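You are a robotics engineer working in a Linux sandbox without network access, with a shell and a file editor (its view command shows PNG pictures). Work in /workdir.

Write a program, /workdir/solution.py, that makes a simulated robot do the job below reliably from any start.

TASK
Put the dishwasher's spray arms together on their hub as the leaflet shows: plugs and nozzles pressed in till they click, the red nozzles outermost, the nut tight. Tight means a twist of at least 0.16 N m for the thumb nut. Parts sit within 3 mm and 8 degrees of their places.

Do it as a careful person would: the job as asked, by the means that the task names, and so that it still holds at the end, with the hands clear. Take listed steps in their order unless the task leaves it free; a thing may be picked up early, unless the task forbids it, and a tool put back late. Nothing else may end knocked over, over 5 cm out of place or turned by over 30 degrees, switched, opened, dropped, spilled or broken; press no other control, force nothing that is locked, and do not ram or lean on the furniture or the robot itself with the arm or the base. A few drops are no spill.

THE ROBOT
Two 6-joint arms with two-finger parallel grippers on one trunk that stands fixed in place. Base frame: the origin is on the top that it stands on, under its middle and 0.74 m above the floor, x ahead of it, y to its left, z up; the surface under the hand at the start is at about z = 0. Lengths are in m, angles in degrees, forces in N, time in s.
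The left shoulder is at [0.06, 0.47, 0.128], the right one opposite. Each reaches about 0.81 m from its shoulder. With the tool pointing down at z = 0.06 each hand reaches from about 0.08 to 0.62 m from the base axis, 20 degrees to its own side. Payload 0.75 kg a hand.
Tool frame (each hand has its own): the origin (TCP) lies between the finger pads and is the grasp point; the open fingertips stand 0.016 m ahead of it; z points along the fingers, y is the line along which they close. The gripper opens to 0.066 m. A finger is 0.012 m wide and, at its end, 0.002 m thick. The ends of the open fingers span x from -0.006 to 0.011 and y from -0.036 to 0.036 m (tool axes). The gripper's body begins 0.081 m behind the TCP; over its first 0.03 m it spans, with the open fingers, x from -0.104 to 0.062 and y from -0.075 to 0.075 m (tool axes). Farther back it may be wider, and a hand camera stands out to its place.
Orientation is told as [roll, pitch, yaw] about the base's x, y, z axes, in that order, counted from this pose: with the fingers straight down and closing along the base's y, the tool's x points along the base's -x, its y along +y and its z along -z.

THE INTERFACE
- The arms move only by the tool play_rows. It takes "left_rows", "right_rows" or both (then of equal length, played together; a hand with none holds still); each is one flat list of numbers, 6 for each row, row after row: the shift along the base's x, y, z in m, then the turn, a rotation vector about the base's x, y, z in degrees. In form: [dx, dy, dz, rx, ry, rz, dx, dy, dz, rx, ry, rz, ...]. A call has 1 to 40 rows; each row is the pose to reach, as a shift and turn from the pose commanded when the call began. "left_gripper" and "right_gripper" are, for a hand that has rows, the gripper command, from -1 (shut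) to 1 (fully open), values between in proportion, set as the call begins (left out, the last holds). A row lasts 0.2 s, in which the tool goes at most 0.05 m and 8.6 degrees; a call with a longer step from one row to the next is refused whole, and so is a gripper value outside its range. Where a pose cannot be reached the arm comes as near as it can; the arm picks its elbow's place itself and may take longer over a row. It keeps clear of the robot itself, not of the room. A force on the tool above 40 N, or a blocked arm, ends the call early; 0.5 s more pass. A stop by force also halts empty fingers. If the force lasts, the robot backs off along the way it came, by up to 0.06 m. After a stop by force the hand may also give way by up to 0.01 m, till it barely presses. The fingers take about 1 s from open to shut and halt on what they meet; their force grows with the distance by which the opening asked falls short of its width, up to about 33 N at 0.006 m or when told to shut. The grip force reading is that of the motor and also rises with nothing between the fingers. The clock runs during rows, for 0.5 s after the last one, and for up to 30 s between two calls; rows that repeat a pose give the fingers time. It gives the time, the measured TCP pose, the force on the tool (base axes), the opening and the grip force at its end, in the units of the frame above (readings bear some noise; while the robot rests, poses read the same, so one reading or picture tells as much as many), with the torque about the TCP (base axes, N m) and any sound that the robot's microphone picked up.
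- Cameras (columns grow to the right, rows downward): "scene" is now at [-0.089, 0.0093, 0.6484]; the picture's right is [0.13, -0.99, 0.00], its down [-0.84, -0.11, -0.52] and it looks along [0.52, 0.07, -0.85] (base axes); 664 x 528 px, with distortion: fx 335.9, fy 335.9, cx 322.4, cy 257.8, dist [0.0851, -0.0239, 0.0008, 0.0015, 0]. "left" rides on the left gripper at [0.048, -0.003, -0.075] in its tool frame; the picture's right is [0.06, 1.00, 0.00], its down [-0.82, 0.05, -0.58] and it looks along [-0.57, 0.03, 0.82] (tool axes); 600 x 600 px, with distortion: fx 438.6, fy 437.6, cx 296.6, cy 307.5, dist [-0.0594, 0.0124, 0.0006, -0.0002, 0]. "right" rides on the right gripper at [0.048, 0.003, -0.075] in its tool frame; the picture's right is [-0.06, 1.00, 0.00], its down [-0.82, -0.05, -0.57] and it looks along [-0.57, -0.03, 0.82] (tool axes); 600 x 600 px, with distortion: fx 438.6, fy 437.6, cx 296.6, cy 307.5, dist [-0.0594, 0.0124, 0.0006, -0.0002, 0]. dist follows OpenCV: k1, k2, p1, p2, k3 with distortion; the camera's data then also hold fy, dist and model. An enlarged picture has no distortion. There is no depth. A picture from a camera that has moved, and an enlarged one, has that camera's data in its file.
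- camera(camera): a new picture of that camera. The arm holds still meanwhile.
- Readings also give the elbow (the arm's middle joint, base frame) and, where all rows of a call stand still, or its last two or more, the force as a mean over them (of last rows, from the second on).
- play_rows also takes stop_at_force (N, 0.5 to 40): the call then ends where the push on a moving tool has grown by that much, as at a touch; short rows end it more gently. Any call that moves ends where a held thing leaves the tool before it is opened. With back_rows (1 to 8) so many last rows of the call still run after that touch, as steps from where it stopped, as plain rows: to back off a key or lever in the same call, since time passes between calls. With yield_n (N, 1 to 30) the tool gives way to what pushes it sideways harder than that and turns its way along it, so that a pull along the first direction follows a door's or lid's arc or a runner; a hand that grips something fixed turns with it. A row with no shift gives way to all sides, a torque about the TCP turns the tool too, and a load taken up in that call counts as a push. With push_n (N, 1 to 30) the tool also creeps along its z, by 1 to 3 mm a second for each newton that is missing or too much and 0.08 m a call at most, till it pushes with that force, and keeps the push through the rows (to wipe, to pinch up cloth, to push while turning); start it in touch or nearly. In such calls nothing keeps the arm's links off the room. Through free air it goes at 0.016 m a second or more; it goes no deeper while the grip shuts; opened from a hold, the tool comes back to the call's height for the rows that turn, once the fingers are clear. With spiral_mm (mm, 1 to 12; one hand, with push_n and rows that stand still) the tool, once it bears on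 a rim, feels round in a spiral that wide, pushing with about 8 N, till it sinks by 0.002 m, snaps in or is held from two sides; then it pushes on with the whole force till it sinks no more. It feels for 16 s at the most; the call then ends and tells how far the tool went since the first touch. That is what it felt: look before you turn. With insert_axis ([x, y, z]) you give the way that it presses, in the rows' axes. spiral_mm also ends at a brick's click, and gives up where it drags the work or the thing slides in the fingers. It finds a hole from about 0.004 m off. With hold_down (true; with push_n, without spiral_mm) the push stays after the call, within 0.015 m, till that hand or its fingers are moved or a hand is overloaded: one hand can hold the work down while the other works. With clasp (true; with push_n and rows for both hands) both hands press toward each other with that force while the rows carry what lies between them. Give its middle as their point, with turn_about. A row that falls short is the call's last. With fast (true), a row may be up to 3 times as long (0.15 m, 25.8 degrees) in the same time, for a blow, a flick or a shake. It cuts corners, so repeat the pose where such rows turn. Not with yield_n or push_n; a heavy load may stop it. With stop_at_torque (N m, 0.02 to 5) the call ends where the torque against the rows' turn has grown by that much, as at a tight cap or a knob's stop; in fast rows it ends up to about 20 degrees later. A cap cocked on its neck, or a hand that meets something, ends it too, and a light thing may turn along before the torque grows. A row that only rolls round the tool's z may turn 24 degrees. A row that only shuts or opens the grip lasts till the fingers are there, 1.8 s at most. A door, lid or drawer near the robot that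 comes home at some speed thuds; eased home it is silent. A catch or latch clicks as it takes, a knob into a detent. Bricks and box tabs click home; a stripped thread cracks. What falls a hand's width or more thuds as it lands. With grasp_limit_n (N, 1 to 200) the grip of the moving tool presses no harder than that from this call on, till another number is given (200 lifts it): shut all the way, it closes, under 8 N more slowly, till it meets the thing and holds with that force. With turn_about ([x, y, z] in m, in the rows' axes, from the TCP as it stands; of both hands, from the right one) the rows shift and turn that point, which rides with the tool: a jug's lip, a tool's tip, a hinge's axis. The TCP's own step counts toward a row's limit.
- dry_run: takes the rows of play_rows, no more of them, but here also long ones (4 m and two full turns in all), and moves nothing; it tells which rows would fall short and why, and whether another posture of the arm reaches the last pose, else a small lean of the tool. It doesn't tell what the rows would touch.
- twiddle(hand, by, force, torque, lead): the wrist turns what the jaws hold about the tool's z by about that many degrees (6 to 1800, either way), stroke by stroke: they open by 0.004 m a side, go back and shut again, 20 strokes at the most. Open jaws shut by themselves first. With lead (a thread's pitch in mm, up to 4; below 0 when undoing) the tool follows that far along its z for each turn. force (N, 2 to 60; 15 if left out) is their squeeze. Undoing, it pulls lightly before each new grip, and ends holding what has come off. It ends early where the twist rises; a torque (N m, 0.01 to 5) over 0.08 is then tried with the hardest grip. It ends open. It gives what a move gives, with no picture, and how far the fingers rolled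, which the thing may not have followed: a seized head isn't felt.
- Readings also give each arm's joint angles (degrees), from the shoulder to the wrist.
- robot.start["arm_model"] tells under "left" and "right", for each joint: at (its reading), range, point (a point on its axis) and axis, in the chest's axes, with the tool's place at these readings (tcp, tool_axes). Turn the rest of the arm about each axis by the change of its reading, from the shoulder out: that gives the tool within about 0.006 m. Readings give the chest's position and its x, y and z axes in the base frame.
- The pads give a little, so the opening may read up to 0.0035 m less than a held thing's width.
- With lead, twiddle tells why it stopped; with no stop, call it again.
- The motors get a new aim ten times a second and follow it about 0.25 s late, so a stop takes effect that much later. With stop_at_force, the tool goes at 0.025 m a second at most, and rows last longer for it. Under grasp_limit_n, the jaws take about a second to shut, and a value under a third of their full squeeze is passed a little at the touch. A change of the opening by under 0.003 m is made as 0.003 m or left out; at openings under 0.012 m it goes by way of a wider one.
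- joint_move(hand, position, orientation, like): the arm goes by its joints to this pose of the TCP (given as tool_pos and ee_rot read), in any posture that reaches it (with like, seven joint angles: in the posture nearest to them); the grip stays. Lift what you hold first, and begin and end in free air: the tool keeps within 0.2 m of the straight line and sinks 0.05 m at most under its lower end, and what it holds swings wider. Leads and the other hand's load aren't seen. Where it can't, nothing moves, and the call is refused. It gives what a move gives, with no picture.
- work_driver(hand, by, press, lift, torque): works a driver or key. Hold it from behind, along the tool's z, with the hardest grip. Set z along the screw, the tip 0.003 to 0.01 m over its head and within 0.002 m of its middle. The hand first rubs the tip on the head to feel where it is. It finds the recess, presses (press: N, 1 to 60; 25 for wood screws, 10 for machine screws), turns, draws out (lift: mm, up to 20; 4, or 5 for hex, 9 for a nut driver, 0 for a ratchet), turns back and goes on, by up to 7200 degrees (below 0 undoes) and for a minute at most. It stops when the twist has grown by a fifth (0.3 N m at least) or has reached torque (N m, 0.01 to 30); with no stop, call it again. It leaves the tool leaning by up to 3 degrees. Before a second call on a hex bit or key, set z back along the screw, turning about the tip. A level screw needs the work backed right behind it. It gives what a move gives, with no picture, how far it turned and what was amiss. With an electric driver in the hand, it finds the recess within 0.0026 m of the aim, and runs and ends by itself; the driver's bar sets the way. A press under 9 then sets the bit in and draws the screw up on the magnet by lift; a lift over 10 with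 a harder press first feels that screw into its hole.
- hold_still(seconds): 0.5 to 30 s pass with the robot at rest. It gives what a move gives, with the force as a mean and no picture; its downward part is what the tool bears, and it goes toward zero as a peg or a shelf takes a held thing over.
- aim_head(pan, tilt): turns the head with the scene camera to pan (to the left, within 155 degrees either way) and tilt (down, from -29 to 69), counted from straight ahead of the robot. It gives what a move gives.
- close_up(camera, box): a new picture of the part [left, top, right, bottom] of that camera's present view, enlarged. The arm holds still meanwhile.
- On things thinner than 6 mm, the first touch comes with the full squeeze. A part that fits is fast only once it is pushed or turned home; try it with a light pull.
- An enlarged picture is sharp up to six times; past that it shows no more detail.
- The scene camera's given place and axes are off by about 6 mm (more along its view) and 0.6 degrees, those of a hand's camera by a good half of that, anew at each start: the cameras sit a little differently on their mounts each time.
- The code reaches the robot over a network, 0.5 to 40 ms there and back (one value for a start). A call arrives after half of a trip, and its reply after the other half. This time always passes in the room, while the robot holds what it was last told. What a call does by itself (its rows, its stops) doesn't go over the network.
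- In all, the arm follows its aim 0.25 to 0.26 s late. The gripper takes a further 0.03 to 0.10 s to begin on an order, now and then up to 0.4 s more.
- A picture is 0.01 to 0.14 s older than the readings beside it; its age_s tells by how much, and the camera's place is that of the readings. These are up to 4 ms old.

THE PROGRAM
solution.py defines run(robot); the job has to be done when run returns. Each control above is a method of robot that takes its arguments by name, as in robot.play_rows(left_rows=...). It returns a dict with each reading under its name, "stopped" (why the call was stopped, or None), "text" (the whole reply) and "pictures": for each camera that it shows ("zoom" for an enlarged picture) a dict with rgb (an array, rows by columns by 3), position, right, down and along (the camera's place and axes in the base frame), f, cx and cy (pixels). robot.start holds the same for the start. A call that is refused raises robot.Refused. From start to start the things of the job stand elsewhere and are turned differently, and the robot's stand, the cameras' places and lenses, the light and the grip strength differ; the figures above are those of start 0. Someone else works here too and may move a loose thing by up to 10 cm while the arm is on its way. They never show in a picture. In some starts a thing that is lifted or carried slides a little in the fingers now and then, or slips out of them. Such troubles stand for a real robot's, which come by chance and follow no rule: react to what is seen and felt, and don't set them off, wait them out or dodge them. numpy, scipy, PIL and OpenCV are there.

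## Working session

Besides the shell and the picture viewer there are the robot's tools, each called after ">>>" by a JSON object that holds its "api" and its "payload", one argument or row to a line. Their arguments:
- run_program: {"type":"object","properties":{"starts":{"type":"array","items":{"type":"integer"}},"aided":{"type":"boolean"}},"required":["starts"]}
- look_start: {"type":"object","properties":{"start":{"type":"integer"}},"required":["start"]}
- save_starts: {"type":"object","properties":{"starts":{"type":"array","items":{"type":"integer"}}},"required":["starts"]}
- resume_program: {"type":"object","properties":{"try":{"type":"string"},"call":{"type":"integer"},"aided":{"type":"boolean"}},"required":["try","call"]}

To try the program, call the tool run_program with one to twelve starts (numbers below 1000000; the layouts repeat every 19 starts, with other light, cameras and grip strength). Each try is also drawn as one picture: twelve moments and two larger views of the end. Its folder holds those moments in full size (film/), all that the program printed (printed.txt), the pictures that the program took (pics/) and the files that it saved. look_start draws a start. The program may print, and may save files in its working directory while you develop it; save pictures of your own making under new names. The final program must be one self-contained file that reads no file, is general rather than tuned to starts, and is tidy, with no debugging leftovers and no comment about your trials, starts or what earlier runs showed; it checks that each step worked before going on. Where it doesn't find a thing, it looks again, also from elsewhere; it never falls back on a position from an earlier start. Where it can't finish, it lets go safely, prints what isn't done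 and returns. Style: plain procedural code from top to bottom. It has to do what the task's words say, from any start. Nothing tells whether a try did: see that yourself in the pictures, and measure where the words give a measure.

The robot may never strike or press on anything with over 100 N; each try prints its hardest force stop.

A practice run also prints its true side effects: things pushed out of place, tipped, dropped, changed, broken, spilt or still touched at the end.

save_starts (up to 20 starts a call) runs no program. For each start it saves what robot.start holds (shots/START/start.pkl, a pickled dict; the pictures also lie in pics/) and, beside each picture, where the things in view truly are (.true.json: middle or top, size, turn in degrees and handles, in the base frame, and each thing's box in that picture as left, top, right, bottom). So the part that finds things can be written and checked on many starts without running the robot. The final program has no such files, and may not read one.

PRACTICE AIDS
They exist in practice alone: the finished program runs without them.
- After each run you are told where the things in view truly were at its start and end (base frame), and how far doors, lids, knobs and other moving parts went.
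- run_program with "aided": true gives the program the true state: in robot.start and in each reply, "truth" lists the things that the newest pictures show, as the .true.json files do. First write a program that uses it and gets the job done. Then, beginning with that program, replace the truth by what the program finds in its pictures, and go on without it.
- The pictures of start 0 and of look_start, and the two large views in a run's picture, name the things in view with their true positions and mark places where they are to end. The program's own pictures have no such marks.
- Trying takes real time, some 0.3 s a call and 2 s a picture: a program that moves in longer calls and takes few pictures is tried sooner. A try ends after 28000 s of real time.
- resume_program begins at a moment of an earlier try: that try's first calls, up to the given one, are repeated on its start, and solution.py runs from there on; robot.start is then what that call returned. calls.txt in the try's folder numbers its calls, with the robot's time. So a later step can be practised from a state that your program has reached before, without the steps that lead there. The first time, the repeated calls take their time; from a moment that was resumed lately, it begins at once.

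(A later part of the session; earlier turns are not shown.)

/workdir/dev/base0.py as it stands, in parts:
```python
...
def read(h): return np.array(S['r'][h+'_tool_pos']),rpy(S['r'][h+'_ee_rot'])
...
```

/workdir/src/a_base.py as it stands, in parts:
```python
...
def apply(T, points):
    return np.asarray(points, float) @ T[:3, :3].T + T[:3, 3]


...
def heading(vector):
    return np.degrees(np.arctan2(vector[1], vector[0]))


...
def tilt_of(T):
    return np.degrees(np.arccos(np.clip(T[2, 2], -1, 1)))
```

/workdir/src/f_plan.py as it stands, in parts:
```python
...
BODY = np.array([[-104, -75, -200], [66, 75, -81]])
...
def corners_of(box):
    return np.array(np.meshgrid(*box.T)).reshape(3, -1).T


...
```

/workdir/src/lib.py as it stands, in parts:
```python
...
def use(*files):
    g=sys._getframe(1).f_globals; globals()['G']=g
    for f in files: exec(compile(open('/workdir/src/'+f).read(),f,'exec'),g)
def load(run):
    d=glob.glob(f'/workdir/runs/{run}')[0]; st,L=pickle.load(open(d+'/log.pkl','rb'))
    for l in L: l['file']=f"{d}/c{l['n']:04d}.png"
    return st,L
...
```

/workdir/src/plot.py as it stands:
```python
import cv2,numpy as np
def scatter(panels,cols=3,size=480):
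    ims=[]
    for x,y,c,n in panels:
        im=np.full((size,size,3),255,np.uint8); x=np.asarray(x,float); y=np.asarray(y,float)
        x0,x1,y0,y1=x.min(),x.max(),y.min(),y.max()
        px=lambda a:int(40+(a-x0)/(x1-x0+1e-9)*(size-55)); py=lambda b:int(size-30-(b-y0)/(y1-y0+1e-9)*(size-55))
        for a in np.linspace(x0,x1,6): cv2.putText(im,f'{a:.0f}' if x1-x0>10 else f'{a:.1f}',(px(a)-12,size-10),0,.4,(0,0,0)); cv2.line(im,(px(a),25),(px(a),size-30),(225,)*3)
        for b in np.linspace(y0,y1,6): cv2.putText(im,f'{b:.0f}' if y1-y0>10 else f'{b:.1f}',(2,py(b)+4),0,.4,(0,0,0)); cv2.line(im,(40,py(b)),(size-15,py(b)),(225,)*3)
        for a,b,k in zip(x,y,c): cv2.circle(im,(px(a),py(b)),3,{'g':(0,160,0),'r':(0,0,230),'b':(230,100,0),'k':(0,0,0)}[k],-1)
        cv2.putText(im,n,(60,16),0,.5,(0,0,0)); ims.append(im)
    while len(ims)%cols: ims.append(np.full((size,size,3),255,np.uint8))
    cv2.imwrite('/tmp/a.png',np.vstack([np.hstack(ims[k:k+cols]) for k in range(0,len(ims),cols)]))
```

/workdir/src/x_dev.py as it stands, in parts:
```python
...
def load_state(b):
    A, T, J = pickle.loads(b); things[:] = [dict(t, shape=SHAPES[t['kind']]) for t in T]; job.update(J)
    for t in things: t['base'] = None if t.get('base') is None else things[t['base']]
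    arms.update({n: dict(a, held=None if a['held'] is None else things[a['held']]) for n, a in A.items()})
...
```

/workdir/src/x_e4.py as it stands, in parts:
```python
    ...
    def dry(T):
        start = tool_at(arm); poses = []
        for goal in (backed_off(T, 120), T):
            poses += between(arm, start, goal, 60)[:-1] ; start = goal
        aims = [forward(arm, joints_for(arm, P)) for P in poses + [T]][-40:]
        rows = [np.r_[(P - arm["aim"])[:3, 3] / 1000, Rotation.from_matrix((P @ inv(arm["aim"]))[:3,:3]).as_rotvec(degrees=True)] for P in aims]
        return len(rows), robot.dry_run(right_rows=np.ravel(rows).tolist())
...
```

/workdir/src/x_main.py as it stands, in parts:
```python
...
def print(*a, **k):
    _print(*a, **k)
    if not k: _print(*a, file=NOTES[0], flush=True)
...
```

```bash
cd /workdir/src; cat > t27.py <<'E'
import sys; sys.path.insert(0,'/workdir/src')
from lib import *
from plot import scatter
use('a_base.py','b_shapes.py','c_see.py','d_arm.py','e_look.py','f_plan.py','g_hands.py','h_job.py','x_dev.py')
import re,collections,json
D=pickle.load(open('/workdir/runs/028_start11/dry.pkl','rb'))
sh=np.array([60,-470,128.])
ok=np.array(['every row' in d[5] for d in D]); body=np.array(["robot's body" in d[5] for d in D]); print(ok.sum(),body.sum())
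Q=np.array([d[1] for d in D]); T=np.array([d[0] for d in D]); P=np.array([d[2] for d in D]); col=np.where(ok,'g',np.where(body,'r','b'))
d=np.array([norm((apply(t,[0,0,-80])-sh)[:2]) for t in T]); clear=np.array([apply(t,corners_of(BODY))[:,2].min() for t in T])
scatter([(a,b,col,n) for a,b,n in [(Q[:,5],P[:,1],'q5/tipd'),(Q[:,5],d,'q5/d'),(P[:,2],P[:,1],'az/tipd'),(P[:,3],P[:,1],'lean/tipd'),(d,P[:,1],'d/tipd'),(clear,P[:,1],'clear/tipd')]])
E
python3 t27.py; sed -n 425,533p ../runs/026_start4/notes.txt | grep -v "survey\|settle\|turn" | cut -c1-170 | head -70
```

```text
365 895
    [631] width 15.4 16.94 [0.59 0.1  0.24]
    [634] hold [-0.27 -0.09 -0.44 -0.28  0.21 -0.  ] 0.98 52 (0, 0, 0, 0, 0, 0)
    [634] spot narrow arm [ 6.78 -0.38  0.14] [ 0.01  0.09 -2.78] 0.41 36
Trying again, as the narrow arm is not where it was.
    [634] == trouble: call 634 t 1031.7
    [641] hold [-0.01 -0.04  0.16  0.14  0.11 -0.  ] 0.98 52 (0, 0, 0, 0, 0, 0)
    [641] spot narrow arm [ 3.53 -4.84 -0.12] [-0.07 -0.2   0.13] 0.79 64
    [646] hold [-0.6   0.11 -0.13  0.13  0.1  -0.  ] 0.98 53 (0, 0, 0, 0, 0, 0)
    [646] follow narrow arm [ 0.28  0.2  -0.09] [-0.43 -0.07 -0.32] 0.98 39
    [646] lined up 1.1 -1.25
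    [648] hold [ 0.04  0.   -0.08  0.    0.03  0.  ] 0.98 53 (0, 0, 0, 0, 0, 0)
    [648] follow narrow arm [ 0.15 -0.09 -0.14] [-0.4  -0.05 -0.11] 1.0 39
    [648] lined up 0.6 -0.85
    [651] hold [ 0.01 -0.03  0.06 -0.12 -0.34 -0.  ] 0.98 51 (0, 0, 0, 0, 0, 0)
    [651] in hole red nozzle 119 [0.24 0.03 5.59] [-0.98 -0.42  1.32 -0.    3.5   1.31] 0.93 26
    [652] press 8 [-0.35 -0.57 -0.09] [2.6, 2.8, 7.5] 15.6
    [653] press 12 [-0.44 -0.55 -1.19] [7.3, 7.7, 10.6] 15.6
    [654] press 16 [-0.55 -0.05 -2.89] [-4.0, -4.0, 10.8] 15.6
    [655] press 20 [-1.46 -1.76 -3.69] [-5.1, -4.9, 10.9] 15.6
    [656] ['heard: snap']
    [656] press 24 [-0.65 -0.58 -8.37] [-6.2, -7.1, 19.6] 15.6
    [662] spot narrow arm [-0.36  0.43 -0.03] [0.02 0.24 1.87] 0.98 46
    [662] inspect red nozzle [ 0.28  0.02 -0.39 -0.01 -0.09 -0.  ] 0.89 71
    [662] == red nozzle: call 662 t 1071.5
    [662] grip red nozzle right 11.82 (np.float64(37.698446330876436), array([ -39.79,    6.25,  136.54,    1.2 ,   75.19, -157.92]))
    [664] spot red nozzle [ 4.9   2.72 -0.27] [-0.16  0.09  1.76] 0.84 76
    [666] spot red nozzle [ 0.66 -0.2   0.25] [-0.43  0.24  1.32] 0.91 82
    [669] width 15.6 16.94 [ 0.02  0.87 -0.32]
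    [673] hold [ 0.07 -0.02 -1.45 -0.35  0.65 -0.49] 0.91 52 (0, 0, 0, 0, 0, 0)
    [673] spot narrow arm [1.02 1.6  2.43] [ 1.09 -0.07 -0.14] 0.98 97
    [680] hold [ 0.08  0.01 -0.19 -0.02  0.07 -0.03] 0.91 52 (0, 0, 0, 0, 0, 0)
    [680] follow narrow arm [ 0.82 -0.02 -0.21] [-0.03 -0.1   0.37] 0.89 17
    [680] lined up 1.28 1.35
    [683] hold [ 0.13  0.02 -0.28 -0.11 -0.13 -0.15] 0.91 52 (0, 0, 0, 0, 0, 0)
    [683] follow narrow arm [ 0.07 -0.04 -0.37] [-0.03 -0.05  0.01] 0.72 13
    [683] lined up 0.41 0.76
    [686] hold [ 0.08 -0.03  0.34  0.2  -0.74  0.3 ] 0.83 44 (0, 0, 0, 0, 0, 0)
    [686] in hole red nozzle -120 [ 0.87 -3.12 10.76] [-0.15 -1.95  0.2   0.19 -2.82 -3.77] 0.6 9
Trying again, as there is no way to put the red nozzle in place as it is held.
    [687] == trouble: call 687 t 1122.8
Trying again, as there is no way to put the red nozzle in place as it is held.
    [692] == trouble: call 692 t 1131.4
    [694] hold [ 0.07 -0.02  2.06  0.   -0.19  0.  ] 0.91 52 (0, 0, 0, 0, 0, 0)
    [704] grip red nozzle right 10.72 (np.float64(44.0), array([ -7.82,  30.51,  98.2 , -40.41,  76.29, 129.09]))
    [706] spot red nozzle [-0.43 -0.57 -0.8 ] [ 0.07  0.04 -0.14] 0.98 90
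    [708] spot red nozzle [-0.29  0.49 -0.19] [ 0.09  0.05 -0.2 ] 0.95 80
    [711] width 15.6 16.94 [-0.01 -0.53  0.02]
    [714] hold [-0.3  -0.   -0.49 -0.03  0.53 -0.02] 1.0 51 (0, 0, 0, 0, 0, 0)
    [714] spot narrow arm [ 5.15 -3.12  0.72] [0.48 0.18 0.63] 0.79 63
    [718] hold [ 0.09  0.02 -0.18 -0.14 -0.2  -0.14] 1.0 52 (0, 0, 0, 0, 0, 0)
    [718] follow narrow arm [0. 0. 0.] [-0.  0. -0.] 0.0 0
    [718] lined up 0.33 0.1
    [721] hold [ 0.05  0.01 -0.07  0.04 -0.16  0.04] 0.96 50 (0, 0, 0, 0, 0, 0)
    [721] in hole red nozzle -119 [1.09 4.12 2.26] [-1.12  1.8   2.19  0.   -2.06  2.95] 0.64 9
    [724] hold [-0.12 -0.02  0.21  0.13  0.31  0.13] 1.0 51 (0, 0, 0, 0, 0, 0)
    [724] spot narrow arm [-0.51  0.36  0.23] [0.01 0.01 1.76] 0.9 73
    [729] hold [ 0.04  0.01 -0.09 -0.08 -0.09 -0.08] 0.98 51 (0, 0, 0, 0, 0, 0)
    [729] follow narrow arm [0. 0. 0.] [0. 0. 0.] 0.0 0
    [729] lined up 0.22 -1.25
    [732] hold [ 0.13  0.02 -0.23 -0.12 -0.31 -0.12] 0.96 50 (0, 0, 0, 0, 0, 0)
    [732] in hole red nozzle -120 [-0.36  3.18 -0.92] [ 0.44  0.46 -0.03  0.03  0.39  1.6 ] 0.92 11
    [735] hold [-0.15 -0.02  0.26  0.22  0.4   0.23] 1.0 51 (0, 0, 0, 0, 0, 0)
    [735] spot narrow arm [ 0.38 -0.05  0.14] [-0.05  0.05  2.26] 0.88 68
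    [740] hold [ 0.01 -0.01 -0.03  0.01 -0.09  0.01] 0.98 50 (0, 0, 0, 0, 0, 0)
    [740] follow narrow arm [ 0.15  0.14 -1.05] [-0.16 -0.2   0.07] 0.88 14
    [740] lined up 0.13 0.5
    [743] hold [-0.18  0.01 -0.   -0.09  1.03 -0.09] 1.0 52 (0, 0, 0, 0, 0, 0)
    [743] in hole red nozzle -120 [-0.33  1.76  0.13] [-0.33 -0.21  1.41  0.2   1.74 -0.63] 0.93 13
    [746] hold [-0.11 -0.02  0.2   0.07  0.19  0.07] 1.0 52 (0, 0, 0, 0, 0, 0)
    [746] spot narrow arm [ 0.39 -0.71  1.12] [ 0.17  0.14 -2.9 ] 0.93 67
```

View /tmp/a.png

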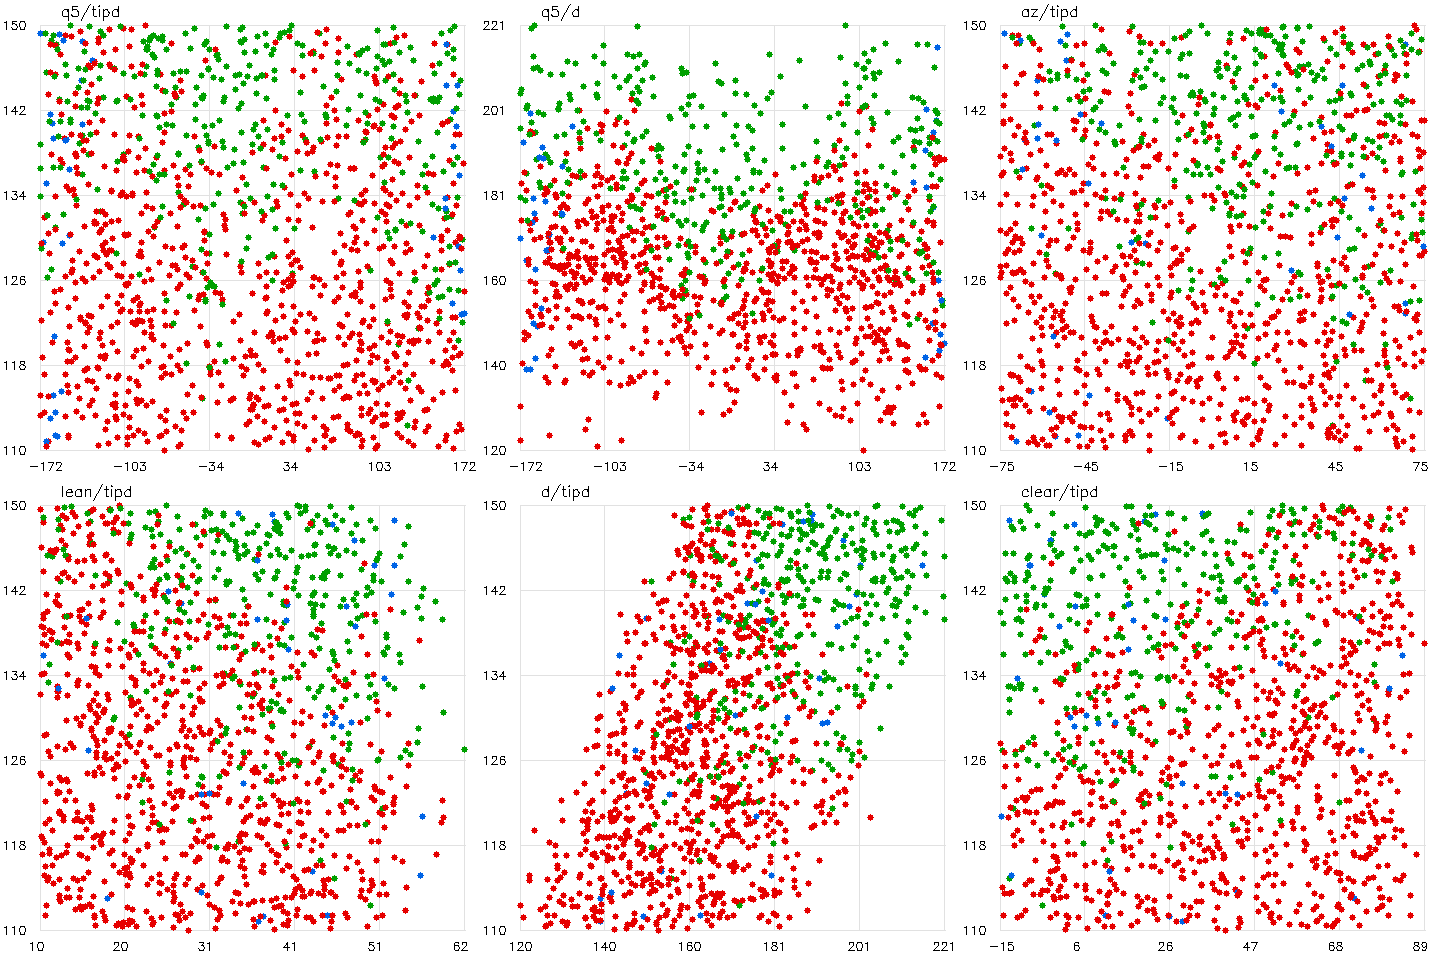

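```bash
cd /workdir/src; cat > t27.py <<'E'
import sys; sys.path.insert(0,'/workdir/src')
from lib import *
from plot import scatter
use('a_base.py','b_shapes.py','c_see.py','d_arm.py','e_look.py','f_plan.py','g_hands.py','h_job.py','x_dev.py')
import re,collections,json
D=pickle.load(open('/workdir/runs/028_start11/dry.pkl','rb'))+pickle.load(open('/workdir/runs/027_start11/dry.pkl','rb'))
sh=np.array([60,-470,128.])
ok=np.array(['every row' in d[5] for d in D]); body=np.array(["robot's body" in d[5] for d in D])
m=ok|body; Q=np.array([d[1] for d in D])[m]; T=np.array([d[0] for d in D])[m]; b=body[m]
P=np.array([[x,y,z] for x in range(-100,101,10) for y in range(0,81,10) for z in range(-160,21,10)])
d=np.minimum(*[np.array([norm((apply(t,P*[1,s,1])-sh)[:,:2],axis=1) for t in T]) for s in (1,-1)]).astype(np.float32)
lim=np.sort(d[~b],axis=0)[6]
cover=(d<lim)&b[:,None]; left=b.copy(); lost=np.zeros(len(b),bool)
for k in range(5):
    j=(cover&left[:,None]).sum(0).argmax(); left&=~cover[:,j]; lost|=(d[:,j]<lim[j])&~b; print(P[j],lim[j].round(),left.sum(),'of',b.sum(),'lost',lost.sum())
print(Q[left].round()[:12])
for s in range(12):
    load_state(open(sorted(glob.glob(f'/workdir/runs/026_start{s}/cp_*.pkl'))[1],'rb').read())
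    J=json.load(open(f'/workdir/shots/{s}/pics/000_scene.true.json')); J=J if isinstance(J,list) else J['things']
    print(s,[t['yaw'] for t in J if t['name']=='red nozzle' and t['tilt']>45],[round(heading(t['T'][:3,2])) for t in things if t['T'] is not None and tilt_of(t['T'])>45],end='; ')
E
python3 t27.py
```

```text
[  0  30 -30] 130.0 333 of 1073 lost 6
[  0  10 -90] 153.0 274 of 1073 lost 12
[ 0 20 20] 110.0 222 of 1073 lost 16
[30 60  0] 88.0 187 of 1073 lost 21
[-30  70 -50] 98.0 160 of 1073 lost 26
[[ -21.   16.  134.   -6.   82.  108.]
 [ -42.  -14.  151.   12.   60.  -39.]
 [ -17.   16.  134.   -8.   82.   88.]
 [  10.    9.  144.  -16.   76. -132.]
 [ -27.  -11.  148.    7.   59.   56.]
 [ -43.  -15.  151.    6.   58.   32.]
 [ -39.    3.  141.    9.   72.   24.]
 [ -25.   -5.  144.    2.   66.  106.]
 [ -27.   12.  135.   -1.   80.  113.]
 [ -23.   16.  133.    2.   83. -124.]
 [ -28.    0.  142.    4.   70. -107.]
 [ -12.   16.  135.  -14.   81.  103.]]
0 [-179.0] [2]; 1 [-112.0] [68]; 2 [-105.0] [75]; 3 [-61.0] [118]; 4 [-116.0] [60]; 5 [151.0] []; 6 [-162.0] [17]; 7 [165.0] [-17]; 8 [-132.0] [47]; 9 [-63.0] [117]; 10 [-84.0] [95]; 11 [59.0] [-120]; 
```

```bash
cd /workdir/src; python3 - <<'E'
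import pickle
st,L=pickle.load(open('/workdir/runs/028_start11/log.pkl','rb'))
for l in L[1:400]:
    if 'every' in l['reply']['text']: print({k:v for k,v in l['reply'].items() if k!='truth'}); break
for l in L[1:400]:
    if 'body' in l['reply']['text']: print({k:v for k,v in l['reply'].items() if k!='truth'}); break
E
cat t25.py; cat t23.py; ls ../runs | tr '\n' ' '; du -sh ../runs; df -h /workdir | tail -1
```

```text
"""regression of spot on logged pictures: t25.py kinds runs..."""
import sys; sys.path.insert(0,'/workdir/src')
from lib import *
use('a_base.py','b_shapes.py','c_see.py','d_arm.py','e_look.py','f_plan.py','g_hands.py','h_job.py','x_dev.py')
import re,time
last=[None]
def note(*a): last[0]=a
kinds=sys.argv[1].split(','); res=[]; t0=time.time()
for run_ in sys.argv[2:]:
    st,L=load(run_); byn={l['n']:l for l in L}; done=set(); rows=[]
    for m in re.finditer(r'\[(\d+)\] spot ([a-z ]+) \[.*\] ([\d.]+) (\d+|None)',open(f'/workdir/runs/{run_}/notes.txt').read()):
        n,kind=int(m.group(1)),m.group(2)
        if kind not in kinds or (n,kind) in done: continue
        done.add((n,kind)); l=byn[n]; load_state(l['state']); t=the(kind)
        if kind!='hub' and not t['base']: continue
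        arm=arms[l['kw']['camera']]
        class R:
            def camera(s,camera): return {'pictures':{camera:picture(l)}}
        job['robot']=R()
        try: v=look(arm)
        except Trouble: continue
        ok=True
        try: spot(v,t)
        except Trouble: ok=False
        tr=[x for x in l['reply']['truth'] if NAME.get(x['name'])==kind]
        held=arm['held']; x=held['seat'][0,3] if held else np.nan
        if tr and ok:
            c=1000*np.array(tr[0]['centre']); e=apply(t['T'],[0,0,{'hub':145,'wide arm':14,'narrow arm':11}[kind]])-c-[0,0,72*(kind=='hub')]
        else: e=np.zeros(3)*np.nan
        sh,ct=last[0][-2:]; res.append((ok,sh,float(m.group(3)))); rows.append((n,kind,arm['name'],held and held['kind'],m.group(3),ok,round(float(sh),2),ct,round(tilt_of(t['T']),1),e))
    for r in rows:
        e=r[-1]-np.nanmedian([x[-1] for x in rows if x[2]==r[2]],axis=0)
        if not r[5] or r[6]<0.75 or norm(e)>2.5: print(run_,*r[:-1],e.round(1),flush=True)
r=np.array(res); print(len(r),'ok',r[:,0].sum(),'share',r[:,1].mean().round(3),'old ok',(r[:,2]>=.55).sum(),r[:,2].mean().round(3),'time',round(time.time()-t0))
import sys; sys.path.insert(0,'/workdir/src')
from lib import *
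use('a_base.py','b_shapes.py','c_see.py','d_arm.py','e_look.py','f_plan.py','g_hands.py','h_job.py','x_dev.py')
import re
note=lambda *a:None
for run_ in sys.argv[1:]:
  st,L=load(run_); byn={l['n']:l for l in L}
  TR={t[4]['n']:t for t in tracks(run_)}
  ns=[int(m.group(1)) for m in re.finditer(r'\[(\d+)\] started',open(glob.glob(f'/workdir/runs/{run_}')[0]+'/notes.txt').read())]
  for n in ns:
    prev=[p for p in L if p['n']<n and p['state']][-1]
    load_state(prev['state']); arm=[a for a in arms.values() if a['held']][0]; thing=arm['held']
    if thing['kind']=='nut': continue
    def tru(l):
        t={NAME.get(x['name']):x for x in l['reply']['truth']}
        if thing['kind'] not in t or 'hub' not in t: return np.zeros(3)*np.nan
        return 1000*(np.array(t[thing['kind']]['centre'])-t['hub']['centre'])+[0,0,73]
    a,b=TR[prev['n']+1],TR[prev['n']+2]; nm=arm['name']
    print(run_[4:],n,thing['kind'][:6],'true',tru(prev),tru(byn[n]),'dq',a[3]-a[2],b[3]-b[2],'cmd-q',a[1][-1]-a[3],'F',np.array(b[4]['reply'][nm+'_contact_force']))
002_start6 003_start6 004_start6 005_start6 006_start1 007_start1 008_start0 009_start0 010_start0 010_start12 010_start14 010_start8 011_start0 012_start0 012_start13 012_start6 013_start0 013_start8 014_start0 014_start13 014_start6 015_start6 016_start0 016_start8 017_start0 017_start8 018_start8 019_start8 020_start8 021_start8 022_start8 023_start0 023_start13 023_start14 023_start18 023_start4 023_start9 024_start13 025_start13 026_start0 026_start1 026_start10 026_start11 026_start2 026_start3 026_start4 026_start5 026_start6 026_start7 026_start8 026_start9 027_start11 028_start11 4.0G	../runs
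/dev/vda        252G  6.1G   76G   8% /Traceback (most recent call last):
  File "<stdin>", line 2, in <module>
FileNotFoundError: [Errno 2] No such file or directory: '/workdir/runs/028_start11/log.pkl'
```

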